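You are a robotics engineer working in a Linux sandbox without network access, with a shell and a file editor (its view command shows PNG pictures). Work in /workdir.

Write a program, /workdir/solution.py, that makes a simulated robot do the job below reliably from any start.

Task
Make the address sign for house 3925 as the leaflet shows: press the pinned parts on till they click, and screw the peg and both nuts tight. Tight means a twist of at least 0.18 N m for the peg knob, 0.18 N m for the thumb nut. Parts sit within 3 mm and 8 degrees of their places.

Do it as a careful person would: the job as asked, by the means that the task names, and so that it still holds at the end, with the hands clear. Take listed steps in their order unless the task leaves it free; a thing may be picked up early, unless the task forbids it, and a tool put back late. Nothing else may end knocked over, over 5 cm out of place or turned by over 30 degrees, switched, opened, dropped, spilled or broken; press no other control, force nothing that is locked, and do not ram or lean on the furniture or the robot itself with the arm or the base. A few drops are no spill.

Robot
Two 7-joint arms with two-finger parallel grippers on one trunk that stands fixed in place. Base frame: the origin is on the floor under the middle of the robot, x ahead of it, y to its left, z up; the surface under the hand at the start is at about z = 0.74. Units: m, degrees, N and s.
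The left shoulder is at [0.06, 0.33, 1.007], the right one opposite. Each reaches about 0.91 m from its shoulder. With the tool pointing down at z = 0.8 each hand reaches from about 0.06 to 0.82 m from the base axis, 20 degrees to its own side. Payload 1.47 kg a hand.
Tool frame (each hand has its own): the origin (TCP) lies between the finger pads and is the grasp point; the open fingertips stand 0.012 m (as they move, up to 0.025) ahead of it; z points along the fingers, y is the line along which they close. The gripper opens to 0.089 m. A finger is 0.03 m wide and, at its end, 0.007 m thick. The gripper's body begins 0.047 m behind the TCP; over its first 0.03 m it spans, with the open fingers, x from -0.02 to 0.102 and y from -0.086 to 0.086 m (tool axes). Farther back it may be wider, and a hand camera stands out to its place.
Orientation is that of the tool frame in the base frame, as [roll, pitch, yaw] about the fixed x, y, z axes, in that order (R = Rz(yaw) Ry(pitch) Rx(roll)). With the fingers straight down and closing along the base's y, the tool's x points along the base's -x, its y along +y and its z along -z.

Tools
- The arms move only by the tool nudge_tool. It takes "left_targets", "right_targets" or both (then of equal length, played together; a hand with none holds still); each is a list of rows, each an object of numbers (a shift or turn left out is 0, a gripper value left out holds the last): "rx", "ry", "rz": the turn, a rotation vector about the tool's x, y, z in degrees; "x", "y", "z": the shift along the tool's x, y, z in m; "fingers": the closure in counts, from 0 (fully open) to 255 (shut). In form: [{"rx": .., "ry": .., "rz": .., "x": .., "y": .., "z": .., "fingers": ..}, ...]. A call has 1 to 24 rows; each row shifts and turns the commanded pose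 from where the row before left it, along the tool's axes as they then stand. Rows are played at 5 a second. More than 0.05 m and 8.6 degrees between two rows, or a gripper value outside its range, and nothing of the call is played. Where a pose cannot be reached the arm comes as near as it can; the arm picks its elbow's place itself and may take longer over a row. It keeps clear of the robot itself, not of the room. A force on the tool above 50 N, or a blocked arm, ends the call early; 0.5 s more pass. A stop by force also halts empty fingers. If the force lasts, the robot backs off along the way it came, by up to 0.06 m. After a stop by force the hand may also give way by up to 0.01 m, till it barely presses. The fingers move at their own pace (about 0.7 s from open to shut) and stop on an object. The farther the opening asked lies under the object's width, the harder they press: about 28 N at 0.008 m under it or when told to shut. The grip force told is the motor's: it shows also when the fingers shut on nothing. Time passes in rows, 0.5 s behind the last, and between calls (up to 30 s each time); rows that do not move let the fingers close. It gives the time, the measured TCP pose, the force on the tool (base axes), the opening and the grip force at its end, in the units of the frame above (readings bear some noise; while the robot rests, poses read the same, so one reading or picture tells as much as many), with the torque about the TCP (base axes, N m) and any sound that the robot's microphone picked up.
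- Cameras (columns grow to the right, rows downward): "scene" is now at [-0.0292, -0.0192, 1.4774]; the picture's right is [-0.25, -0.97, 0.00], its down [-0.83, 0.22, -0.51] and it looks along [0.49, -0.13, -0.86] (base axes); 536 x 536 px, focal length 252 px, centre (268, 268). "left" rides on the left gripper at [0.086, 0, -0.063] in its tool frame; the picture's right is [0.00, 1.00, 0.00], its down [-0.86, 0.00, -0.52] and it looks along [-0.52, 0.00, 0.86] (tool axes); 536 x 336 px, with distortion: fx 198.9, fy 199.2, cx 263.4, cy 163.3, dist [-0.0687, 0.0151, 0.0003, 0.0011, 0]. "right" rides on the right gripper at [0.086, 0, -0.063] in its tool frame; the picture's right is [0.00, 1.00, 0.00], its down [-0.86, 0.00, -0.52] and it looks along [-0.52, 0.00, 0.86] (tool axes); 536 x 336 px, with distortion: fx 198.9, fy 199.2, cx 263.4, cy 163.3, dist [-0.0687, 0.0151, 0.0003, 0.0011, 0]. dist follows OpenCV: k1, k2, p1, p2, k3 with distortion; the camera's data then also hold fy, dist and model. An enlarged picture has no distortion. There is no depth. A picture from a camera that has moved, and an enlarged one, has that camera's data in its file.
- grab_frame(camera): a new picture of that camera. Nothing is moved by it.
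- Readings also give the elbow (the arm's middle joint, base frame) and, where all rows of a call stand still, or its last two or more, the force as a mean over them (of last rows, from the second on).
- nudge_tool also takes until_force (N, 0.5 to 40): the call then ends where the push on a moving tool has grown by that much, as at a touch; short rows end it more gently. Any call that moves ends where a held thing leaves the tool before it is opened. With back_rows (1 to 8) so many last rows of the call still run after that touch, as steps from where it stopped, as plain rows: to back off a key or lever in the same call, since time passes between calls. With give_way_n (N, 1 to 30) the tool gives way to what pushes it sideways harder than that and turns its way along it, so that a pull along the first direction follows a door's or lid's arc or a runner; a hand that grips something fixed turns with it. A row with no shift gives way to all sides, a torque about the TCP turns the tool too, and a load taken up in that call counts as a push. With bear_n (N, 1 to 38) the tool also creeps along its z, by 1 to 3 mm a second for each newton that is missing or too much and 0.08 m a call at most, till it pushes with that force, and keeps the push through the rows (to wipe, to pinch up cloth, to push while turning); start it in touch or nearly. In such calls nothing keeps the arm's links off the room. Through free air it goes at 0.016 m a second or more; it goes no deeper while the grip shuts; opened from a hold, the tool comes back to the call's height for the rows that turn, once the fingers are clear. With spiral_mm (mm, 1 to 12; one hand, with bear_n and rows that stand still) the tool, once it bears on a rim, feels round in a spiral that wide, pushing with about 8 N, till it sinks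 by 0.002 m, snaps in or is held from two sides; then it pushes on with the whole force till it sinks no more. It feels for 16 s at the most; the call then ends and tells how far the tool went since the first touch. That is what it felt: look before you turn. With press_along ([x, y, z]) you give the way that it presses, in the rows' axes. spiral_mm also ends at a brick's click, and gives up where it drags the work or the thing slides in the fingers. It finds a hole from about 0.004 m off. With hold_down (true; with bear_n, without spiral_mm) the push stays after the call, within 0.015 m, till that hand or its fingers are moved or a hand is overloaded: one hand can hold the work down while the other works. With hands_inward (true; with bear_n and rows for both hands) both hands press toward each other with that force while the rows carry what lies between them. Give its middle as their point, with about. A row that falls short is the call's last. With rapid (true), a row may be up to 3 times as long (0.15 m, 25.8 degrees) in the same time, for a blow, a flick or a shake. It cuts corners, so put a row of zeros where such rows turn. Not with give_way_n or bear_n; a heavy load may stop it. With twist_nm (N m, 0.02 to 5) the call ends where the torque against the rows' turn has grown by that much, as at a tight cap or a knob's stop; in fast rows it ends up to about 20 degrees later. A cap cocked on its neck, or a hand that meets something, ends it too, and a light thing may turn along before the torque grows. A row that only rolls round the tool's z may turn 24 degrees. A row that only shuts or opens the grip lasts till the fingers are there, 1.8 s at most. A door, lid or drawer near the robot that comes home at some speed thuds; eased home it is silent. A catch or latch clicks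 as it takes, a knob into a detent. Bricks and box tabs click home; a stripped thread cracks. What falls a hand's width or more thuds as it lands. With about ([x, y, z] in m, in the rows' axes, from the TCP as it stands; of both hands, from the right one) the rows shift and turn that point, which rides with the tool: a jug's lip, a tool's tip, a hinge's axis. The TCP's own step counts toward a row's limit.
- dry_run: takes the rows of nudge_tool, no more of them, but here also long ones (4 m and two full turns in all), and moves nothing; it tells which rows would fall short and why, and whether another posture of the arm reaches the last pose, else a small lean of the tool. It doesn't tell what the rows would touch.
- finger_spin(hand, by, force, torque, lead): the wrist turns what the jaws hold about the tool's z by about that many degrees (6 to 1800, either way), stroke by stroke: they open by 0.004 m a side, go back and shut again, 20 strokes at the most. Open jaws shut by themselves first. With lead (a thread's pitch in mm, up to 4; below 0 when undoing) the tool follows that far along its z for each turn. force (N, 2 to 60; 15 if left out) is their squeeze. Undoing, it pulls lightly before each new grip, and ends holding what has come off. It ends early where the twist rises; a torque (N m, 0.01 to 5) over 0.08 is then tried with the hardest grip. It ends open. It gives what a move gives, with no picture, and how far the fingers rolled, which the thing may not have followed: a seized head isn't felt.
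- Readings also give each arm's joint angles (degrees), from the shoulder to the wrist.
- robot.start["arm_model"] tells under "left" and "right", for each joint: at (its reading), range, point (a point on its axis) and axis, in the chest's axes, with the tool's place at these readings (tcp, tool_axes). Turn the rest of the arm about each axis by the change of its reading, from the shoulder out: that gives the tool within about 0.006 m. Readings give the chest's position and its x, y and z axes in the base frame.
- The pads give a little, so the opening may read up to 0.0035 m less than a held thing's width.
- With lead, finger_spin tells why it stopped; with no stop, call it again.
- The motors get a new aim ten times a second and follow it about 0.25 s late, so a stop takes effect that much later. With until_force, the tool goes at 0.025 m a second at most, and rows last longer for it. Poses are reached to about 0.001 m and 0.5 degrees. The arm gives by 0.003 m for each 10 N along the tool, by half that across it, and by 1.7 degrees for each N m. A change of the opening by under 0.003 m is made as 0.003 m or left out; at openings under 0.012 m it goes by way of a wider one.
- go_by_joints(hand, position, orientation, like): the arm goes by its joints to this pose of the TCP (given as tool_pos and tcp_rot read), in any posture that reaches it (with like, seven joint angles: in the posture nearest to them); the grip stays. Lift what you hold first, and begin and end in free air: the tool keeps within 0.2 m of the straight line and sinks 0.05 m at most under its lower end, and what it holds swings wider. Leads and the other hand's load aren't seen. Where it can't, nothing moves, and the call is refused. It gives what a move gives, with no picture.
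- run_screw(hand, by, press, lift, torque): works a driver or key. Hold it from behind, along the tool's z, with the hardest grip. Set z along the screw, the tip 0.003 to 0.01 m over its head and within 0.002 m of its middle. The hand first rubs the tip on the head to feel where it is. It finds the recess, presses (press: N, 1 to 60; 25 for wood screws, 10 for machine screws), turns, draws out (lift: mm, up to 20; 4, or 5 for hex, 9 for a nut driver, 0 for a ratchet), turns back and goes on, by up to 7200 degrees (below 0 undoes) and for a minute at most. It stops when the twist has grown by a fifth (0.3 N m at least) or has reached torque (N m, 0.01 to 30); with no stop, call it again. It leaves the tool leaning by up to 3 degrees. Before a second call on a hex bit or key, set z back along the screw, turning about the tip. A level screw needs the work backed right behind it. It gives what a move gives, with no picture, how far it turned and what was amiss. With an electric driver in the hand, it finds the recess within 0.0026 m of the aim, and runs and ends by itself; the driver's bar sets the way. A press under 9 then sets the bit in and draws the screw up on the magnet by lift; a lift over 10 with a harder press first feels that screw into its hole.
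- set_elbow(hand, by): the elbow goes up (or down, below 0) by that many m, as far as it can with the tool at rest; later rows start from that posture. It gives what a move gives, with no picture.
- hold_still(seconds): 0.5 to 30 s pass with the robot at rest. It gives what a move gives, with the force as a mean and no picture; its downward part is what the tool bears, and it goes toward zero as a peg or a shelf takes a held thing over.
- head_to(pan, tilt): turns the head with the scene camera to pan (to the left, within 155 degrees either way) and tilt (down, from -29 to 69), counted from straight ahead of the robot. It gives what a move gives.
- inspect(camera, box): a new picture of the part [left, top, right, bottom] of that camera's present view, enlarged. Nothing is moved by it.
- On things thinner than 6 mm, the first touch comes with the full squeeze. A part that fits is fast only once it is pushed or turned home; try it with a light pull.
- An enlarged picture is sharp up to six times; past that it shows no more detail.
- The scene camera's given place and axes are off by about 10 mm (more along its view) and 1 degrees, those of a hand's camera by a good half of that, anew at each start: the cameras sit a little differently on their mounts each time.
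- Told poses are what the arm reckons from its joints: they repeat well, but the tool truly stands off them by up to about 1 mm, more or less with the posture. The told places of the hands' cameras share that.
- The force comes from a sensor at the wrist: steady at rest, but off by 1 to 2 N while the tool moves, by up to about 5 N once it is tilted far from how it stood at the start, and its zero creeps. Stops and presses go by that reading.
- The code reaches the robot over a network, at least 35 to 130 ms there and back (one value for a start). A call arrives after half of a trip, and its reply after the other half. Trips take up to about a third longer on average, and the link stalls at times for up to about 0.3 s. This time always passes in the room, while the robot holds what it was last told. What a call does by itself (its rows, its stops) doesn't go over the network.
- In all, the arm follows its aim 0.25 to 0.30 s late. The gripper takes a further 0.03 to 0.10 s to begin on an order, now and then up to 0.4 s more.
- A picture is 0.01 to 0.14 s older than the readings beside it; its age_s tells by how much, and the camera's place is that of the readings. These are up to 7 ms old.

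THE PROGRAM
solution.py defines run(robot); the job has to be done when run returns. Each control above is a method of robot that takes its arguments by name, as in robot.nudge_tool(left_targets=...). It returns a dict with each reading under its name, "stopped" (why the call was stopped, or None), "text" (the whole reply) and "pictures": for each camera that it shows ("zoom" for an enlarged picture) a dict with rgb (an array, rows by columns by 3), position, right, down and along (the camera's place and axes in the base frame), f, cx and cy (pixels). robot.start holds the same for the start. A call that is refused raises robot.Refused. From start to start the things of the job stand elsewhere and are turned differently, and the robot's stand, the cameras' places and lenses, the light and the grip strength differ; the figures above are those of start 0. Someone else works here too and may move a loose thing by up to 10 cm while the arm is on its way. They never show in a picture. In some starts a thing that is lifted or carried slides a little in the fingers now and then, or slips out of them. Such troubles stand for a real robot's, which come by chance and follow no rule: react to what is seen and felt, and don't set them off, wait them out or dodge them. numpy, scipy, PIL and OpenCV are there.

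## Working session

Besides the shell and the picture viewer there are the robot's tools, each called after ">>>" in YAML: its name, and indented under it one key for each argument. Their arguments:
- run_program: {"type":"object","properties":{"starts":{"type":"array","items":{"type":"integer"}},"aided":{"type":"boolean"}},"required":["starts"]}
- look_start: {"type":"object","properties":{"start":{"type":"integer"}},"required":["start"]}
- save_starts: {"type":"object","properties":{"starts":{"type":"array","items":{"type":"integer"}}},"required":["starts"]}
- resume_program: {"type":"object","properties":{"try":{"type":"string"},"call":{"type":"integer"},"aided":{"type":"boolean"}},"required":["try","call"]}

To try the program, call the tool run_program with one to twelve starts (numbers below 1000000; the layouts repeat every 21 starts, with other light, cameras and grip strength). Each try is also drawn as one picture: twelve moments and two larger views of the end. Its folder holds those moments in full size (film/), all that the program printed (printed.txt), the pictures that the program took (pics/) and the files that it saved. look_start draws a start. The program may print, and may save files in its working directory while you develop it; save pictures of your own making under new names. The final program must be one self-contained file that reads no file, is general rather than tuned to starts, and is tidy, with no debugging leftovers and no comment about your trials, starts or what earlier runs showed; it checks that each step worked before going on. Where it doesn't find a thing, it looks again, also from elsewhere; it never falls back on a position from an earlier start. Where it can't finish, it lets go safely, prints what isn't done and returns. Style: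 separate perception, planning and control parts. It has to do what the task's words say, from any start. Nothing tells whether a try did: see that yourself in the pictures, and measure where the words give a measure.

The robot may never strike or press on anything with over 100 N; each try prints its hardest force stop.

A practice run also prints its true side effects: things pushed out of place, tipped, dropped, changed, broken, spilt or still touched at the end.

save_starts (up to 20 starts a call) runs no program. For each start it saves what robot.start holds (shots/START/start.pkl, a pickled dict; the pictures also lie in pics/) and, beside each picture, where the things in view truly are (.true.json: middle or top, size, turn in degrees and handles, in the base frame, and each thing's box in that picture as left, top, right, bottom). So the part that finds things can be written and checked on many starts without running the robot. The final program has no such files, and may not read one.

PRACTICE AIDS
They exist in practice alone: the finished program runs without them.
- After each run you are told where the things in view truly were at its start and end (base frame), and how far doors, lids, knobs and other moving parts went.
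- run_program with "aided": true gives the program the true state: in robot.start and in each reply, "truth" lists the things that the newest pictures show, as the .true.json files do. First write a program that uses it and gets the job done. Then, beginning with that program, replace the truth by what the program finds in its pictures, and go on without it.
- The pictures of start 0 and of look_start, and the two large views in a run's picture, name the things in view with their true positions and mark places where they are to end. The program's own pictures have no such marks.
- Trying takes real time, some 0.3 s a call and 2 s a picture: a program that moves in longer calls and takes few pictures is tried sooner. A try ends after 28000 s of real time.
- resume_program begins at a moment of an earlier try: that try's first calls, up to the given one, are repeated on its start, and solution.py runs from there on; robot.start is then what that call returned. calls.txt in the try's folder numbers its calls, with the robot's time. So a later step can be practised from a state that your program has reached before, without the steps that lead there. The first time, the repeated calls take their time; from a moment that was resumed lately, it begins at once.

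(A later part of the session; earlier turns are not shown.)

>>> run_program:
  starts: [1,2,3,4,5,6,7,11,13,18]
  aided: true

```text
start 1: the program ran to its end; ended at 86 s after 65 calls; force stops 0; side effects: none; picture: runs/010_start1/film.png
truly, at the start (base frame, m): lantern ornament middle [0.418, 0.288, 0.765], turned -170.0 degrees; hanger batten middle [0.311, 0.22, 0.76], turned -180.0 degrees; planter frame middle [0.561, -0.548, 0.783], turned -66.0 degrees; planter slat middle [0.312, -0.23, 0.759], turned 0.0 degrees; planter slat middle [0.312, -0.415, 0.759], turned 0.0 degrees; digit five middle [0.386, 0.11, 0.76], turned -90.0 degrees; digit three middle [0.386, 0.013, 0.76], turned -90.0 degrees; digit two middle [0.385, -0.084, 0.76], turned -90.0 degrees; digit nine middle [0.385, -0.181, 0.76], turned -90.0 degrees; wooden daisy middle [0.368, -0.281, 0.762], turned 3.0 degrees; wooden daisy middle [0.394, -0.355, 0.762], turned -159.0 degrees; wooden daisy middle [0.418, -0.544, 0.747], turned -69.0 degrees; peg knob middle [0.272, 0.075, 0.771], turned -99.0 degrees; thumb nut middle [0.302, -0.008, 0.764], turned 90.0 degrees; thumb nut middle [0.28, -0.107, 0.764], turned 76.0 degrees; project board middle [0.44, -0.08, 0.751], turned -90.0 degrees
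truly, at the end (base frame, m): lantern ornament middle [0.418, 0.288, 0.765], turned -170.0 degrees; hanger batten middle [0.311, 0.22, 0.76], turned -180.0 degrees; planter frame middle [0.561, -0.548, 0.783], turned -66.0 degrees; planter slat middle [0.312, -0.23, 0.759], turned 0.0 degrees; planter slat middle [0.312, -0.415, 0.759], turned 0.0 degrees; digit five middle [0.386, 0.11, 0.76], turned -90.0 degrees; digit three middle [0.386, 0.013, 0.76], turned -90.0 degrees; digit two middle [0.385, -0.084, 0.76], turned -90.0 degrees; digit nine middle [0.385, -0.181, 0.76], turned -90.0 degrees; wooden daisy middle [0.368, -0.281, 0.762], turned 3.0 degrees; wooden daisy middle [0.394, -0.355, 0.762], turned -159.0 degrees; wooden daisy middle [0.418, -0.544, 0.747], turned -69.0 degrees; peg knob middle [0.272, 0.075, 0.771], turned -99.0 degrees; thumb nut middle [0.302, -0.008, 0.764], turned 90.0 degrees; thumb nut middle [0.28, -0.107, 0.764], turned 76.0 degrees

start 2: the program ran to its end; ended at 100 s after 68 calls; force stops 0; side effects: none; picture: runs/010_start2/film.png
truly, at the start (base frame, m): lantern ornament middle [0.54, 0.279, 0.765], turned -90.0 degrees; hanger batten middle [0.461, 0.27, 0.76], turned -180.0 degrees; planter frame middle [0.58, -0.504, 0.783], turned -8.0 degrees; planter slat middle [0.462, -0.18, 0.759], turned 0.0 degrees; planter slat middle [0.462, -0.365, 0.759], turned 0.0 degrees; digit five middle [0.536, 0.16, 0.76], turned -90.0 degrees; digit three middle [0.517, 0.065, 0.76], turned 165.0 degrees; digit two middle [0.535, -0.034, 0.76], turned -90.0 degrees; digit nine middle [0.549, -0.117, 0.76], turned 131.0 degrees; wooden daisy middle [0.52, -0.218, 0.762], turned 20.0 degrees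; wooden daisy middle [0.542, -0.297, 0.762], turned 43.0 degrees; wooden daisy middle [0.682, -0.365, 0.762], turned 2.0 degrees; peg knob middle [0.522, 0.353, 0.771], turned -6.0 degrees; thumb nut middle [0.421, -0.074, 0.764], turned 110.0 degrees; thumb nut middle [0.404, 0.148, 0.752], turned -20.0 degrees; project board middle [0.59, -0.03, 0.751], turned -90.0 degrees
truly, at the end (base frame, m): lantern ornament middle [0.54, 0.279, 0.765], turned -90.0 degrees; hanger batten middle [0.461, 0.27, 0.76], turned -180.0 degrees; planter frame middle [0.58, -0.504, 0.783], turned -8.0 degrees; planter slat middle [0.462, -0.18, 0.759], turned 0.0 degrees; planter slat middle [0.462, -0.365, 0.759], turned 0.0 degrees; digit five middle [0.536, 0.16, 0.76], turned -90.0 degrees; digit three middle [0.517, 0.065, 0.76], turned 165.0 degrees; digit two middle [0.535, -0.034, 0.76], turned -90.0 degrees; digit nine middle [0.549, -0.117, 0.76], turned 131.0 degrees; wooden daisy middle [0.52, -0.218, 0.762], turned 20.0 degrees; wooden daisy middle [0.542, -0.297, 0.762], turned 43.0 degrees; wooden daisy middle [0.682, -0.365, 0.762], turned 2.0 degrees; peg knob middle [0.522, 0.353, 0.771], turned -6.0 degrees; thumb nut middle [0.421, -0.074, 0.764], turned 110.0 degrees; thumb nut middle [0.404, 0.148, 0.752], turned -20.0 degrees

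start 3: the program ran to its end; ended at 76 s after 56 calls; force stops 0; side effects: none; picture: runs/010_start3/film.png
truly, at the start (base frame, m): lantern ornament middle [0.513, 0.255, 0.765], turned -52.0 degrees; hanger batten middle [0.373, 0.206, 0.76], turned -30.0 degrees; planter frame middle [0.603, -0.57, 0.787], turned 34.0 degrees; planter slat middle [0.413, -0.218, 0.759], turned 15.0 degrees; planter slat middle [0.412, -0.465, 0.759], turned 0.0 degrees; digit five middle [0.459, 0.046, 0.76], turned -132.0 degrees; digit three middle [0.489, -0.059, 0.76], turned -160.0 degrees; digit two middle [0.485, -0.134, 0.76], turned -90.0 degrees; digit nine middle [0.485, -0.231, 0.76], turned -90.0 degrees; wooden daisy middle [0.482, -0.325, 0.762], turned -90.0 degrees; wooden daisy middle [0.482, -0.405, 0.762], turned -90.0 degrees; wooden daisy middle [0.487, -0.518, 0.762], turned 87.0 degrees; peg knob middle [0.374, 0.06, 0.771], turned 176.0 degrees; thumb nut middle [0.369, -0.032, 0.764], turned -79.0 degrees; thumb nut middle [0.516, 0.14, 0.764], turned 14.0 degrees; project board middle [0.54, -0.13, 0.751], turned -90.0 degrees
truly, at the end (base frame, m): lantern ornament middle [0.513, 0.255, 0.765], turned -52.0 degrees; hanger batten middle [0.373, 0.206, 0.76], turned -30.0 degrees; planter frame middle [0.603, -0.57, 0.787], turned 34.0 degrees; planter slat middle [0.413, -0.218, 0.759], turned 15.0 degrees; planter slat middle [0.412, -0.465, 0.759], turned 0.0 degrees; digit five middle [0.459, 0.046, 0.76], turned -132.0 degrees; digit three middle [0.489, -0.059, 0.76], turned -160.0 degrees; digit two middle [0.485, -0.134, 0.76], turned -90.0 degrees; digit nine middle [0.485, -0.231, 0.76], turned -90.0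 degrees; wooden daisy middle [0.482, -0.325, 0.762], turned -90.0 degrees; wooden daisy middle [0.482, -0.405, 0.762], turned -90.0 degrees; wooden daisy middle [0.487, -0.518, 0.762], turned 87.0 degrees; peg knob middle [0.374, 0.06, 0.771], turned 176.0 degrees; thumb nut middle [0.369, -0.032, 0.764], turned -79.0 degrees; thumb nut middle [0.516, 0.14, 0.764], turned 14.0 degrees

start 4: the program ran to its end; ended at 82 s after 59 calls; force stops 0; side effects: none; picture: runs/010_start4/film.png
truly, at the start (base frame, m): lantern ornament middle [0.54, 0.279, 0.765], turned -90.0 degrees; hanger batten middle [0.453, 0.333, 0.76], turned 174.0 degrees; planter frame middle [0.684, -0.482, 0.785], turned 125.0 degrees; planter slat middle [0.462, -0.18, 0.759], turned 0.0 degrees; planter slat middle [0.462, -0.365, 0.759], turned 0.0 degrees; digit five middle [0.536, 0.16, 0.76], turned -90.0 degrees; digit three middle [0.534, 0.048, 0.76], turned -177.0 degrees; digit two middle [0.504, -0.052, 0.76], turned -29.0 degrees; digit nine middle [0.535, -0.131, 0.76], turned -90.0 degrees; wooden daisy middle [0.532, -0.225, 0.762], turned -90.0 degrees; wooden daisy middle [0.532, -0.305, 0.762], turned -90.0 degrees; wooden daisy middle [0.53, -0.44, 0.762], turned -66.0 degrees; peg knob middle [0.426, 0.163, 0.771], turned 142.0 degrees; thumb nut middle [0.428, -0.066, 0.764], turned -121.0 degrees; thumb nut middle [0.451, 0.078, 0.764], turned 118.0 degrees; project board middle [0.59, -0.03, 0.751], turned -90.0 degrees
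truly, at the end (base frame, m): lantern ornament middle [0.54, 0.279, 0.765], turned -90.0 degrees; hanger batten middle [0.453, 0.333, 0.76], turned 174.0 degrees; planter frame middle [0.684, -0.482, 0.785], turned 125.0 degrees; planter slat middle [0.462, -0.18, 0.759], turned 0.0 degrees; planter slat middle [0.462, -0.365, 0.759], turned 0.0 degrees; digit five middle [0.536, 0.16, 0.76], turned -90.0 degrees; digit three middle [0.534, 0.048, 0.76], turned -177.0 degrees; digit two middle [0.504, -0.052, 0.76], turned -29.0 degrees; digit nine middle [0.535, -0.131, 0.76], turned -90.0 degrees; wooden daisy middle [0.532, -0.225, 0.762], turned -90.0 degrees; wooden daisy middle [0.532, -0.305, 0.762], turned -90.0 degrees; wooden daisy middle [0.53, -0.44, 0.762], turned -66.0 degrees; peg knob middle [0.426, 0.163, 0.771], turned 142.0 degrees; thumb nut middle [0.428, -0.066, 0.764], turned -121.0 degrees; thumb nut middle [0.451, 0.078, 0.764], turned 118.0 degrees

start 5: the program ran to its end; ended at 92 s after 68 calls; force stops 0; side effects: none; picture: runs/010_start5/film.png
truly, at the start (base frame, m): lantern ornament middle [0.54, 0.279, 0.765], turned -90.0 degrees; hanger batten middle [0.461, 0.27, 0.76], turned -180.0 degrees; planter frame middle [0.702, -0.45, 0.787], turned -8.0 degrees; planter slat middle [0.462, -0.18, 0.759], turned 0.0 degrees; planter slat middle [0.445, -0.436, 0.759], turned -147.0 degrees; digit five middle [0.536, 0.16, 0.76], turned -90.0 degrees; digit three middle [0.553, 0.07, 0.76], turned 121.0 degrees; digit two middle [0.496, -0.064, 0.76], turned 5.0 degrees; digit nine middle [0.535, -0.131, 0.76], turned -90.0 degrees; wooden daisy middle [0.532, -0.225, 0.762], turned -90.0 degrees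; wooden daisy middle [0.511, -0.313, 0.762], turned 163.0 degrees; wooden daisy middle [0.54, -0.483, 0.756], turned 167.0 degrees; peg knob middle [0.462, 0.13, 0.771], turned -90.0 degrees; thumb nut middle [0.462, 0.06, 0.764], turned -90.0 degrees; thumb nut middle [0.419, -0.011, 0.764], turned -160.0 degrees; project board middle [0.59, -0.03, 0.751], turned -90.0 degrees
truly, at the end (base frame, m): lantern ornament middle [0.54, 0.279, 0.765], turned -90.0 degrees; hanger batten middle [0.461, 0.27, 0.76], turned -180.0 degrees; planter frame middle [0.702, -0.45, 0.787], turned -8.0 degrees; planter slat middle [0.462, -0.18, 0.759], turned 0.0 degrees; planter slat middle [0.445, -0.436, 0.759], turned -147.0 degrees; digit five middle [0.536, 0.16, 0.76], turned -90.0 degrees; digit three middle [0.553, 0.07, 0.76], turned 121.0 degrees; digit two middle [0.496, -0.064, 0.76], turned 5.0 degrees; digit nine middle [0.535, -0.131, 0.76], turned -90.0 degrees; wooden daisy middle [0.532, -0.225, 0.762], turned -90.0 degrees; wooden daisy middle [0.511, -0.313, 0.762], turned 163.0 degrees; wooden daisy middle [0.54, -0.483, 0.756], turned 167.0 degrees; peg knob middle [0.462, 0.13, 0.771], turned -90.0 degrees; thumb nut middle [0.462, 0.06, 0.764], turned -90.0 degrees; thumb nut middle [0.419, -0.011, 0.764], turned -160.0 degrees

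start 6: the program ran to its end; ended at 83 s after 59 calls; force stops 0; side effects: none; picture: runs/010_start6/film.png
truly, at the start (base frame, m): lantern ornament middle [0.379, 0.335, 0.765], turned -64.0 degrees; hanger batten middle [0.275, 0.288, 0.76], turned 4.0 degrees; planter frame middle [0.553, -0.483, 0.785], turned -73.0 degrees; planter slat middle [0.312, -0.18, 0.759], turned 0.0 degrees; planter slat middle [0.288, -0.417, 0.759], turned -29.0 degrees; digit five middle [0.37, 0.139, 0.76], turned -13.0 degrees; digit three middle [0.386, 0.063, 0.76], turned -90.0 degrees; digit two middle [0.373, -0.008, 0.76], turned -2.0 degrees; digit nine middle [0.385, -0.131, 0.76], turned -90.0 degrees; wooden daisy middle [0.393, -0.214, 0.762], turned 51.0 degrees; wooden daisy middle [0.352, -0.301, 0.762], turned 92.0 degrees; wooden daisy middle [0.388, -0.369, 0.762], turned 21.0 degrees; peg knob middle [0.294, 0.129, 0.771], turned -75.0 degrees; thumb nut middle [0.398, 0.244, 0.764], turned -92.0 degrees; thumb nut middle [0.3, -0.018, 0.764], turned 82.0 degrees; project board middle [0.44, -0.03, 0.751], turned -90.0 degrees
truly, at the end (base frame, m): lantern ornament middle [0.379, 0.335, 0.765], turned -64.0 degrees; hanger batten middle [0.275, 0.288, 0.76], turned 4.0 degrees; planter frame middle [0.553, -0.483, 0.785], turned -73.0 degrees; planter slat middle [0.312, -0.18, 0.759], turned 0.0 degrees; planter slat middle [0.288, -0.417, 0.759], turned -29.0 degrees; digit five middle [0.37, 0.139, 0.76], turned -13.0 degrees; digit three middle [0.386, 0.063, 0.76], turned -90.0 degrees; digit two middle [0.373, -0.008, 0.76], turned -2.0 degrees; digit nine middle [0.385, -0.131, 0.76], turned -90.0 degrees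; wooden daisy middle [0.393, -0.214, 0.762], turned 51.0 degrees; wooden daisy middle [0.352, -0.301, 0.762], turned 92.0 degrees; wooden daisy middle [0.388, -0.369, 0.762], turned 21.0 degrees; peg knob middle [0.294, 0.129, 0.771], turned -75.0 degrees; thumb nut middle [0.398, 0.244, 0.764], turned -92.0 degrees; thumb nut middle [0.3, -0.018, 0.764], turned 82.0 degrees

start 7: the program ran to its end; ended at 82 s after 59 calls; force stops 0; side effects: none; picture: runs/010_start7/film.png
truly, at the start (base frame, m): lantern ornament middle [0.391, 0.172, 0.765], turned -104.0 degrees; hanger batten middle [0.28, 0.274, 0.76], turned -168.0 degrees; planter frame middle [0.556, -0.463, 0.787], turned -22.0 degrees; planter slat middle [0.312, -0.18, 0.759], turned 0.0 degrees; planter slat middle [0.312, -0.365, 0.759], turned 0.0 degrees; digit five middle [0.283, 0.145, 0.76], turned 24.0 degrees; digit three middle [0.396, 0.073, 0.76], turned 10.0 degrees; digit two middle [0.385, -0.034, 0.76], turned -90.0 degrees; digit nine middle [0.389, -0.119, 0.76], turned -116.0 degrees; wooden daisy middle [0.374, -0.242, 0.762], turned 125.0 degrees; wooden daisy middle [0.382, -0.305, 0.762], turned -90.0 degrees; wooden daisy middle [0.387, -0.368, 0.762], turned -162.0 degrees; peg knob middle [0.276, 0.075, 0.771], turned -110.0 degrees; thumb nut middle [0.278, -0.061, 0.764], turned -115.0 degrees; thumb nut middle [0.269, -0.137, 0.764], turned 174.0 degrees; address plank middle [0.525, -0.025, 0.769], turned -90.0 degrees
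truly, at the end (base frame, m): lantern ornament middle [0.391, 0.172, 0.765], turned -104.0 degrees; hanger batten middle [0.28, 0.274, 0.76], turned -168.0 degrees; planter frame middle [0.556, -0.463, 0.787], turned -22.0 degrees; planter slat middle [0.312, -0.18, 0.759], turned 0.0 degrees; planter slat middle [0.312, -0.365, 0.759], turned 0.0 degrees; digit five middle [0.283, 0.145, 0.76], turned 24.0 degrees; digit three middle [0.396, 0.073, 0.76], turned 10.0 degrees; digit two middle [0.385, -0.034, 0.76], turned -90.0 degrees; digit nine middle [0.389, -0.119, 0.76], turned -116.0 degrees; wooden daisy middle [0.374, -0.242, 0.762], turned 125.0 degrees; wooden daisy middle [0.382, -0.305, 0.762], turned -90.0 degrees; wooden daisy middle [0.387, -0.368, 0.762], turned -162.0 degrees; peg knob middle [0.276, 0.075, 0.771], turned -110.0 degrees; thumb nut middle [0.278, -0.061, 0.764], turned -115.0 degrees; thumb nut middle [0.269, -0.137, 0.764], turned 174.0 degrees

start 11: the program ran to its end; ended at 109 s after 77 calls; force stops 0; side effects: none; picture: runs/010_start11/film.png
truly, at the start (base frame, m): lantern ornament middle [0.54, 0.279, 0.765], turned -90.0 degrees; hanger batten middle [0.461, 0.27, 0.76], turned -180.0 degrees; planter frame middle [0.677, -0.433, 0.787], turned -33.0 degrees; planter slat middle [0.462, -0.18, 0.759], turned 0.0 degrees; planter slat middle [0.425, -0.437, 0.759], turned 167.0 degrees; digit five middle [0.536, 0.16, 0.76], turned -90.0 degrees; digit three middle [0.505, 0.079, 0.76], turned -128.0 degrees; digit two middle [0.522, -0.045, 0.76], turned -78.0 degrees; digit nine middle [0.535, -0.131, 0.76], turned -90.0 degrees; wooden daisy middle [0.559, -0.218, 0.762], turned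 65.0 degrees; wooden daisy middle [0.532, -0.305, 0.762], turned -90.0 degrees; wooden daisy middle [0.499, -0.482, 0.756], turned -147.0 degrees; peg knob middle [0.416, 0.093, 0.771], turned -92.0 degrees; thumb nut middle [0.404, -0.079, 0.752], turned 94.0 degrees; thumb nut middle [0.427, 0.039, 0.764], turned 124.0 degrees; project board middle [0.59, -0.03, 0.751], turned -90.0 degrees
truly, at the end (base frame, m): lantern ornament middle [0.54, 0.279, 0.765], turned -90.0 degrees; hanger batten middle [0.461, 0.27, 0.76], turned -180.0 degrees; planter frame middle [0.677, -0.433, 0.787], turned -33.0 degrees; planter slat middle [0.462, -0.18, 0.759], turned 0.0 degrees; planter slat middle [0.425, -0.437, 0.759], turned 167.0 degrees; digit five middle [0.536, 0.16, 0.76], turned -90.0 degrees; digit three middle [0.505, 0.079, 0.76], turned -128.0 degrees; digit two middle [0.522, -0.045, 0.76], turned -78.0 degrees; digit nine middle [0.535, -0.131, 0.76], turned -90.0 degrees; wooden daisy middle [0.559, -0.218, 0.762], turned 65.0 degrees; wooden daisy middle [0.532, -0.305, 0.762], turned -90.0 degrees; wooden daisy middle [0.499, -0.482, 0.756], turned -147.0 degrees; peg knob middle [0.416, 0.093, 0.771], turned -92.0 degrees; thumb nut middle [0.404, -0.079, 0.752], turned 94.0 degrees; thumb nut middle [0.427, 0.039, 0.764], turned 124.0 degrees

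start 13: the program ran to its end; ended at 79 s after 56 calls; force stops 0; side effects: none; picture: runs/010_start13/film.png
truly, at the start (base frame, m): lantern ornament middle [0.562, 0.317, 0.765], turned -163.0 degrees; hanger batten middle [0.461, 0.22, 0.76], turned -180.0 degrees; planter frame middle [0.614, -0.568, 0.772], turned 89.0 degrees; planter slat middle [0.462, -0.23, 0.759], turned 0.0 degrees; planter slat middle [0.448, -0.489, 0.759], turned 156.0 degrees; digit five middle [0.549, 0.23, 0.76], turned 87.0 degrees; digit three middle [0.536, 0.013, 0.76], turned -90.0 degrees; digit two middle [0.535, -0.084, 0.76], turned -90.0 degrees; digit nine middle [0.546, -0.171, 0.76], turned -144.0 degrees; wooden daisy middle [0.532, -0.275, 0.762], turned -90.0 degrees; wooden daisy middle [0.532, -0.355, 0.762], turned -90.0 degrees; wooden daisy middle [0.587, -0.449, 0.762], turned -28.0 degrees; peg knob middle [0.453, 0.03, 0.771], turned 157.0 degrees; thumb nut middle [0.416, 0.087, 0.764], turned -47.0 degrees; thumb nut middle [0.438, -0.056, 0.764], turned 107.0 degrees; project board middle [0.59, -0.08, 0.751], turned -90.0 degrees
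truly, at the end (base frame, m): lantern ornament middle [0.562, 0.317, 0.765], turned -163.0 degrees; hanger batten middle [0.461, 0.22, 0.76], turned -180.0 degrees; planter frame middle [0.614, -0.568, 0.772], turned 89.0 degrees; planter slat middle [0.462, -0.23, 0.759], turned 0.0 degrees; planter slat middle [0.448, -0.489, 0.759], turned 156.0 degrees; digit five middle [0.549, 0.23, 0.76], turned 87.0 degrees; digit three middle [0.536, 0.013, 0.76], turned -90.0 degrees; digit two middle [0.535, -0.084, 0.76], turned -90.0 degrees; digit nine middle [0.546, -0.171, 0.76], turned -144.0 degrees; wooden daisy middle [0.532, -0.275, 0.762], turned -90.0 degrees; wooden daisy middle [0.532, -0.355, 0.762], turned -90.0 degrees; wooden daisy middle [0.587, -0.449, 0.762], turned -28.0 degrees; peg knob middle [0.453, 0.03, 0.771], turned 157.0 degrees; thumb nut middle [0.416, 0.087, 0.764], turned -47.0 degrees; thumb nut middle [0.438, -0.056, 0.764], turned 107.0 degrees

start 18: the program ran to its end; ended at 110 s after 77 calls; force stops 0; side effects: none; picture: runs/010_start18/film.png
truly, at the start (base frame, m): lantern ornament middle [0.44, 0.279, 0.765], turned -90.0 degrees; hanger batten middle [0.346, 0.34, 0.76], turned 171.0 degrees; planter frame middle [0.565, -0.41, 0.787], turned -90.0 degrees; planter slat middle [0.362, -0.18, 0.759], turned 0.0 degrees; planter slat middle [0.362, -0.365, 0.759], turned 0.0 degrees; digit five middle [0.365, -0.01, 0.76], turned -29.0 degrees; digit three middle [0.436, 0.063, 0.76], turned -90.0 degrees; digit two middle [0.435, -0.034, 0.76], turned -90.0 degrees; digit nine middle [0.435, -0.131, 0.76], turned -90.0 degrees; wooden daisy middle [0.432, -0.225, 0.762], turned -90.0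 degrees; wooden daisy middle [0.432, -0.305, 0.762], turned -90.0 degrees; wooden daisy middle [0.419, -0.475, 0.76], turned -41.0 degrees; peg knob middle [0.369, 0.08, 0.771], turned 109.0 degrees; thumb nut middle [0.37, 0.184, 0.764], turned 141.0 degrees; thumb nut middle [0.304, -0.147, 0.752], turned 106.0 degrees; project board middle [0.49, -0.03, 0.751], turned -90.0 degrees
truly, at the end (base frame, m): lantern ornament middle [0.44, 0.279, 0.765], turned -90.0 degrees; hanger batten middle [0.346, 0.34, 0.76], turned 171.0 degrees; planter frame middle [0.565, -0.41, 0.787], turned -90.0 degrees; planter slat middle [0.362, -0.18, 0.759], turned 0.0 degrees; planter slat middle [0.362, -0.365, 0.759], turned 0.0 degrees; digit five middle [0.365, -0.01, 0.76], turned -29.0 degrees; digit three middle [0.436, 0.063, 0.76], turned -90.0 degrees; digit two middle [0.435, -0.034, 0.76], turned -90.0 degrees; digit nine middle [0.435, -0.131, 0.76], turned -90.0 degrees; wooden daisy middle [0.432, -0.225, 0.762], turned -90.0 degrees; wooden daisy middle [0.432, -0.305, 0.762], turned -90.0 degrees; wooden daisy middle [0.419, -0.475, 0.76], turned -41.0 degrees; peg knob middle [0.369, 0.08, 0.771], turned 109.0 degrees; thumb nut middle [0.37, 0.184, 0.764], turned 141.0 degrees; thumb nut middle [0.304, -0.147, 0.752], turned 106.0 degrees
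```

```bash
cd /workdir; ls; ls src dev runs; cat dev/build.sh dev/common.py; wc -l src/*
```

```text
__pycache__
dev
pics
runs
shots
solution.py
src
start0
dev:
ba0.py
ba1.py
build.sh
common.py
lib0.py
lib1.py
lib2.py
lib3.py
m.png
mont.py
r2.py
rect.py
t1.py
t2.py
tr.py
x_collect.py

runs:
002_start0
003_start0
004_start0
005_start0
006_start0
007_start0
008_start0
009_start0
009_start8
010_start1
010_start11
010_start13
010_start18
010_start2
010_start3
010_start4
010_start5
010_start6
010_start7

src:
00_head.py
10_shape.py
11_kit.py
20_view.py
40_kin.py
60_arm.py
#!/bin/bash
# usage: build.sh [extra dev file]
cd /workdir; cat src/[0-8]*.py > solution.py
if [ -n "$1" ]; then cat "$@" >> solution.py; else cat src/9*.py >> solution.py; fi
python3 -m py_compile solution.py && wc -l solution.py
import sys,glob,pickle,time,json
import numpy as np, cv2
from PIL import Image
np.set_printoptions(precision=4,suppress=True,linewidth=170)
for f in sorted(glob.glob('/workdir/src/[0-8]*.py')): exec(compile(open(f).read(),f,'exec'),globals())
def draw(view,items,gain=1.0,sc=2,others=()):
    im=cv2.resize(np.clip(view.rgb*float(gain),0,255).astype(np.uint8),None,fx=sc,fy=sc,interpolation=cv2.INTER_CUBIC)
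    for shape,T in items:
        idx=visible_edges(shape,T,view,others); m=match_edges(shape,T,view,1.2*MM,idx)
        for p,w in zip(view.project(m.points),m.weights):
            cv2.circle(im,tuple(np.round(((p+.5)*sc-.5)*16).astype(int).tolist()),16,(0,255,0) if w>0.4 else (255,0,0),-1,cv2.LINE_AA,4)
    return im
def tile(ims,cols,out='/workdir/dev/m.png'):
    h=max(i.shape[0] for i in ims);w=max(i.shape[1] for i in ims)
    W=np.zeros((h*((len(ims)+cols-1)//cols),w*cols,3),np.uint8)
    for k,i in enumerate(ims): W[(k//cols)*h:(k//cols)*h+i.shape[0],(k%cols)*w:(k%cols)*w+i.shape[1]]=i
    Image.fromarray(W).save(out)
def fmt(T): return '(%.4f %.4f %.4f) h%.1f t%.1f'%(*T[:3,3],heading_of(T),tilt_of(T))
CAL0={'L':np.array([3.7106,-3.5792,5.2648,-3.3152,-6.4756,8.0379])/1000,'R':np.array([-0.54,1.5435,0.9227,-7.7368,2.0413,-6.0455])/1000}
def V0(n,s,r='005'): return View(pickle.load(open(f'/workdir/runs/{r}_start0/{n}.pkl','rb')),moved(np.eye(4),CAL0[s]))
   81 src/00_head.py
  171 src/10_shape.py
   70 src/11_kit.py
  154 src/20_view.py
   80 src/40_kin.py
   97 src/60_arm.py
  653 total
```

```bash
cd /workdir; cat src/00_head.py src/10_shape.py src/11_kit.py
```

```text
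"""Builds the address sign for house 3925, step by step as its leaflet shows.

The file has five parts: geometry, the kit (shapes and places), perception, planning and
control. Poses are 4x4 matrices in the base frame, in metres; the kit is drawn in millimetres.
"""
from dataclasses import dataclass, field

import cv2
import numpy as np
from scipy.spatial.transform import Rotation

MM = 0.001
UP = np.array([0.0, 0.0, 1.0])


# ======================================================================================
# Geometry
# ======================================================================================

def pose(position=(0, 0, 0), axes=None):
    out = np.eye(4)
    out[:3, 3] = position
    if axes is not None:
        out[:3, :3] = axes
    return out


def shift(x=0.0, y=0.0, z=0.0):
    return pose((x, y, z))


def turn(axis, degrees):
    return pose(axes=Rotation.from_euler(axis, degrees, degrees=True).as_matrix())


def inverse(frame):
    return pose(-frame[:3, :3].T @ frame[:3, 3], frame[:3, :3].T)


def apply(frame, points):
    return np.asarray(points) @ frame[:3, :3].T + frame[:3, 3]


def unit(vectors):
    return vectors / np.maximum(np.linalg.norm(vectors, axis=-1, keepdims=True), 1e-12)


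def moved(frame, step):
    """The frame shifted by step[:3] and turned about its origin by step[3:], in outer axes."""
    return pose(frame[:3, 3] + step[:3], Rotation.from_rotvec(step[3:]).as_matrix() @ frame[:3, :3])


def difference(frame, other):
    """The step with which moved() takes `other` to `frame`."""
    spin = Rotation.from_matrix(frame[:3, :3] @ other[:3, :3].T).as_rotvec()
    return np.r_[frame[:3, 3] - other[:3, 3], spin]


def apart(frame, other):
    """Distance (m) and angle (degrees) between two frames."""
    step = difference(frame, other)
    return np.linalg.norm(step[:3]), np.degrees(np.linalg.norm(step[3:]))


def tilt_of(frame):
    return np.degrees(np.arccos(np.clip(frame[2, 2], -1, 1)))


def heading_of(frame):
    return np.degrees(np.arctan2(frame[1, 0] - frame[0, 1], frame[0, 0] + frame[1, 1]))


def level(position, heading):
    return shift(*position) @ turn('z', heading)


def spread(across, height, lean, spin):
    """Standard deviations for the six components of a step; lean and spin in degrees."""
    return np.r_[across, across, height, np.radians([lean, lean, spin])]


# ======================================================================================
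# The kit: shapes of the parts and their places on the plank
# ======================================================================================

def arc(x, y, rx, ry, start, end):
    count = int(abs(end - start) / 12) + 2
    angles = np.radians(np.linspace(start, end, count))
    return [(x + rx * np.cos(a), y + ry * np.sin(a)) for a in angles]


def circle(x, y, radius):
    return arc(x, y, radius, radius, 0, 360)[:-1]


def rectangle(x0, y0, x1, y1):
    return [(x0, y0), (x1, y0), (x1, y1), (x0, y1)]


def mirrored(right_half):
    return right_half + [(-x, y) for x, y in reversed(right_half)]


@dataclass
class Solid:
    """Outlines stacked at rising heights. A hollow one is cut out of the solids before it."""
    outlines: list
    heights: list
    hollow: bool = False
    coloured: bool = True

    def rings(self):
        rings = np.array([np.c_[outline, np.full(len(outline), z)]
                          for outline, z in zip(self.outlines, self.heights)], float)
        x, y = rings[0, :, 0], rings[0, :, 1]
        anticlockwise = x @ np.roll(y, -1) > y @ np.roll(x, -1)
        return rings if anticlockwise != self.hollow else rings[:, ::-1]


def slab(outline, bottom, top, **kind):
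    return Solid([outline, outline], [bottom, top], **kind)


def bore(x, y, radius, top):
    return slab(circle(x, y, radius), 0, top, hollow=True)


def turned(x, y, profile, **kind):
    return Solid([circle(x, y, r) for r, _ in profile], [z for _, z in profile], **kind)


def pin(x, y, foot, length, radius=2.4):
    profile = [(radius, foot), (radius, foot + length - 1.7), (radius - 1.3, foot + length)]
    return turned(x, y, profile, coloured=False)


class Shape:
    """A part as perception and planning need it: edge samples, skin samples and a filled grid.

    The origin lies in the underside. `marks` are flat printed outlines as (outline, height).
    """

    def __init__(self, solids, marks=(), step=1.5, cell=0.4):
        corners = np.concatenate([solid.rings().reshape(-1, 3) for solid in solids])
        self.low, self.high = corners.min(0) * MM, corners.max(0) * MM
        self.middle = (self.low + self.high) / 2
        self.radius = np.linalg.norm(self.high - self.low) / 2
        self.cell = cell * MM
        self.origin = self.low - 2 * self.cell
        self.grid = self._fill(solids)
        self._trace(solids, marks, step)
        self.skin, self.skin_normals = self._cover(max(step, 2.0) * MM)

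    def _fill(self, solids):
        size = np.ceil((self.high - self.origin) / self.cell).astype(int) + 3
        grid = np.zeros(size[::-1], np.uint8)
        for solid in solids:
            rings = (solid.rings() * MM - self.origin) / self.cell
            levels = rings[:, 0, 2]
            for layer in range(int(np.ceil(levels[0] - 0.01)), int(levels[-1] + 0.01) + 1):
                at = np.interp(layer, levels, np.arange(len(levels)))
                lower = min(int(at), len(levels) - 2)
                ring = rings[lower] + (at - lower) * (rings[lower + 1] - rings[lower])
                value = 0 if solid.hollow else 1 if solid.coloured else 2
                cv2.fillPoly(grid[layer], [np.round(ring[:, :2] * 16).astype(np.int32)], value, shift=4)
        return grid

    def matter(self, points):
        """0 in the air, 1 in the part's own colour and 2 in other material."""
        index = np.rint((points - self.origin) / self.cell).astype(np.int32)
        index = np.clip(index, 0, np.array(self.grid.shape[::-1]) - 1)
        return self.grid[index[..., 2], index[..., 1], index[..., 0]]

    def _trace(self, solids, marks, step):
        """Samples all edges, each with its direction and the normals of its two faces."""
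        samples = []

        def along_ring(ring, below, above):
            sides = np.roll(ring, -1, 0) - ring
            ends = np.cumsum(np.linalg.norm(sides, axis=1))
            count = max(int(ends[-1] / step), 16)
            at = (np.arange(count) + 0.5) * ends[-1] / count
            i = np.searchsorted(ends, at)
            way = unit(sides[i])
            points = ring[i] + sides[i] - way * (ends[i] - at)[:, None]
            samples.append(np.c_[points, way, below[i], above[i]])

        for solid in solids:
            rings = solid.rings()
            caps = np.tile(UP, (rings.shape[1], 1))
            walls = unit(np.cross(np.roll(rings[:-1], -1, 1) - rings[:-1], np.diff(rings, axis=0)))
            faces = [-caps, *walls, caps]
            for k, ring in enumerate(rings):
                along_ring(ring, faces[k], faces[k + 1])
            for lower, upper, wall in zip(rings, rings[1:], walls):
                count = max(int((upper[0, 2] - lower[0, 2]) / min(step, 2.0)), 1)
                for share in (np.arange(count) + 0.5) / count:
                    samples.append(np.c_[lower + share * (upper - lower), unit(upper - lower),
                                         np.roll(wall, 1, 0), wall])
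        samples = np.concatenate(samples)
        samples[:, :3] *= MM
        sharp = np.sum(samples[:, 6:9] * samples[:, 9:], 1) < 0.8
        angles = (np.arange(16) + 0.5) * np.pi / 8
        across = np.cross(samples[:, 3:6], samples[:, 6:9])
        around = samples[:, None, :3] + 4 * self.cell * (
            np.cos(angles)[:, None] * samples[:, None, 6:9] + np.sin(angles)[:, None] * across[:, None])
        buried = (self.matter(around) > 0).mean(1)
        square = np.abs(np.sum(samples[:, 6:9] * samples[:, 9:], 1)) < 0.3
        real = (buried < 0.95) & ~(square & (buried > 0.47) & (buried < 0.66))
        samples, sharp = [samples[real]], [sharp[real]]
        for outline, height in marks:
            flat = np.tile(UP, (len(outline), 1))
            along_ring(np.c_[outline, np.full(len(outline), height)], flat, flat)
            samples[-1][:, :3] *= MM
            sharp.append(np.ones(len(samples[-1]), bool))
        self.edges, self.ways, self.normals_a, self.normals_b = np.hsplit(np.concatenate(samples), 4)
        self.sharp = np.concatenate(sharp)

    def _cover(self, spacing):
        """Evenly spread points of the surface, with their outward directions."""
        stride = max(int(spacing / self.cell), 1)
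        filled = (self.grid > 0).astype(np.int8)
        points, normals = [], []
        for axis in range(3):
            start = np.full(3, stride // 2)
            steps = np.full(3, stride)
            start[axis], steps[axis] = 0, 1
            change = np.diff(filled[tuple(slice(a, None, b) for a, b in zip(start, steps))], axis=axis)
            index = np.argwhere(change)
            sign = -change[tuple(index.T)]
            index = index * steps + start
            index[:, axis] += sign < 0
            points.append(index[:, ::-1] * self.cell + self.origin)
            normals.append(np.outer(sign, np.eye(3)[2 - axis]))
        return np.concatenate(points), np.concatenate(normals)

    def hides(self, points, eye):
        """Which of the points this shape hides from the eye, all in its own frame."""
        rays = unit(eye - points)
        with np.errstate(divide='ignore', invalid='ignore'):
            bounds = np.array([(self.low - points) / rays, (self.high - points) / rays])
        enter = np.maximum(np.nanmax(bounds.min(0), 1), 0)
        leave = np.nanmin(bounds.max(0), 1)
        crossing = np.flatnonzero(enter < leave)
        hidden = np.zeros(len(points), bool)
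        if len(crossing):
            depths = np.linspace(enter[crossing], leave[crossing], 40).T
            probes = points[crossing, None] + depths[..., None] * rays[crossing, None]
            hidden[crossing] = self.matter(probes).any(1)
        return hidden


def digit_shape(outline, *openings):
    cuts = [slab(opening, 0, 10.4, hollow=True) for opening in openings]
    return Shape([slab(outline, 0, 10.4), *cuts, bore(0, 25, 2.8, 10.4), bore(0, -25, 2.8, 10.4)])


def digit_shapes():
    three = (arc(0, -11.9, 20.7, 19.9, -157, 41) + arc(0, 13.1, 19.2, 18.6, -35, 157)
             + arc(0, 13.1, 5.7, 5.2, 168, -90) + [(-5.1, 7.8), (-5.1, -5.7)]
             + arc(0, -11.9, 7.2, 6.3, 90, -166))
    nine = (arc(0, -11.5, 20.7, 20.2, -150, 0) + arc(0, 10.6, 20.7, 21.2, 0, 290)
            + arc(0, -11.5, 7.2, 6.7, 0, -156))
    two = (rectangle(-18.6, -31.8, 20.1, -18.2)[:3] + [(0.8, -18.2)] + arc(0, 11, 20.2, 20.8, -41, 169)
           + arc(0, 11, 6.7, 7.2, 173, -38) + [(-18.6, -17.3)])
    five = (arc(0, -9.4, 21.3, 22.3, -153, 103) + [(-4.4, 18.3), (17, 18.3), (17, 31.7), (-17.4, 31.7),
                                                   (-19.3, -2.6), (-7.1, -3.4)]
            + arc(0, -9.4, 7.7, 8.6, 145, -160))
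    return {'three': digit_shape(three), 'two': digit_shape(two), 'five': digit_shape(five),
            'nine': digit_shape(nine, arc(0, 10.6, 7.2, 7.7, 0, 360)[:-1])}


def daisy_shape():
    petal = np.array(arc(0, 13.5, 5.1, 8.5, 13, 167)[:-1:2])
    outline = np.concatenate([petal @ turn('z', 36 * k)[:2, :2].T for k in range(10)])
    return Shape([slab(outline, 0, 9.2), turned(0, 0, [(8, 9.2), (8, 11.5), (5, 13.6), (1, 14.2)], coloured=False)], step=1.2)


def knob_shape(stem):
    head = [(13, stem), (13, stem + 10), (10.9, stem + 12.6), (4, stem + 13.8)]
    return Shape([turned(0, 0, [(7.5, 0), (7.5, stem)]), turned(0, 0, head)], step=1.0)


def lantern_shape():
    """Its origin is the middle of the window, over the pin; the eye lies 55 mm above that."""
    roof = mirrored([(22.8, 21.1), (22.8, 23.7), (8, 39)])
    eye = [(5, 38), *arc(0, 55, 9.5, 9.5, -58, 238), (-5, 38)]
    panes = [[(-13.8, 17.3), (0, 2), (13.8, 17.3)], [(-15.3, 15), (-15.3, -14.6), (-1.8, 0.2)],
             [(13.8, -16.9), (0, -1.6), (-13.8, -16.9)], [(15.3, -14.6), (15.3, 15), (1.8, 0.2)]]
    return Shape([slab(eye, 0, 6), bore(0, 55, 3.7, 6), slab(rectangle(-18.9, -21, 18.9, 22), 0, 18.3),
                  slab(roof, 0, 19.8), slab(rectangle(-22.8, -26.5, 22.8, -20.5), 0, 19.8)],
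                 marks=[(pane, 18.3) for pane in panes])


def batten_shape():
    loop = arc(0, 19.5, 25.4, 25.4, -14, 194) + arc(0, 19.5, 21.6, 21.6, 196, -16)
    return Shape([slab(loop, 3.8, 6.2, coloured=False), slab(rectangle(-75.3, -14, 75.3, 14), 0, 10),
                  bore(-52, 0, 3.6, 10), bore(52, 0, 3.6, 10)], step=2.0)


def slat_shape():
    return Shape([slab(rectangle(-75.4, -13, 75.4, 13), 0, 9), bore(-69.5, 0, 2.8, 9), bore(69.5, 0, 2.8, 9)],
                 step=2.0)


def frame_shape(half=75.4, wide=36, high=55, floor=8, side=12, wall=8, pin_x=69.5, pin_y=21, pin_h=9):
    walls = mirrored([(half, -wide), (half, wide), (half - side, wide), (half - side, wall - wide)])
    pins = [pin(x, y, high, pin_h) for x in (-pin_x, pin_x) for y in (-pin_y, pin_y)]
    return Shape([*pins, slab(rectangle(-half, -wide, half, wide), 0, floor), slab(walls, floor, high),
                  bore(-40, 0, 2.8, floor), bore(40, 0, 2.8, floor)], step=3.0, cell=0.5)


def plank_shape(top=12, wide=75.4, long=305, short=3.6, middle=6.6, tall=10, peg_y=243, stud_y=289, peg_h=12.5,
                stud_h=16):
    pins = [pin(x, y, top, middle) for x, y in [(-40, -269), (40, -269), (-49, -187), (49, -187), (0, -170)]]
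    pins += [pin(0, y + end, top, tall) for y in (-104, -30, 44, 118) for end in (-25, 25)]
    studs = [turned(x, y, [(3, top), (3, top + length - 1), (2, top + length)], coloured=False)
             for x, y, length in [(0, peg_y, peg_h), (-52, stud_y, stud_h), (52, stud_y, stud_h)]]
    return Shape([*pins, pin(0, 188, top, short), *studs, slab(rectangle(-wide, -long, wide, long), 0, top)],
                 step=6.0, cell=0.6)
```

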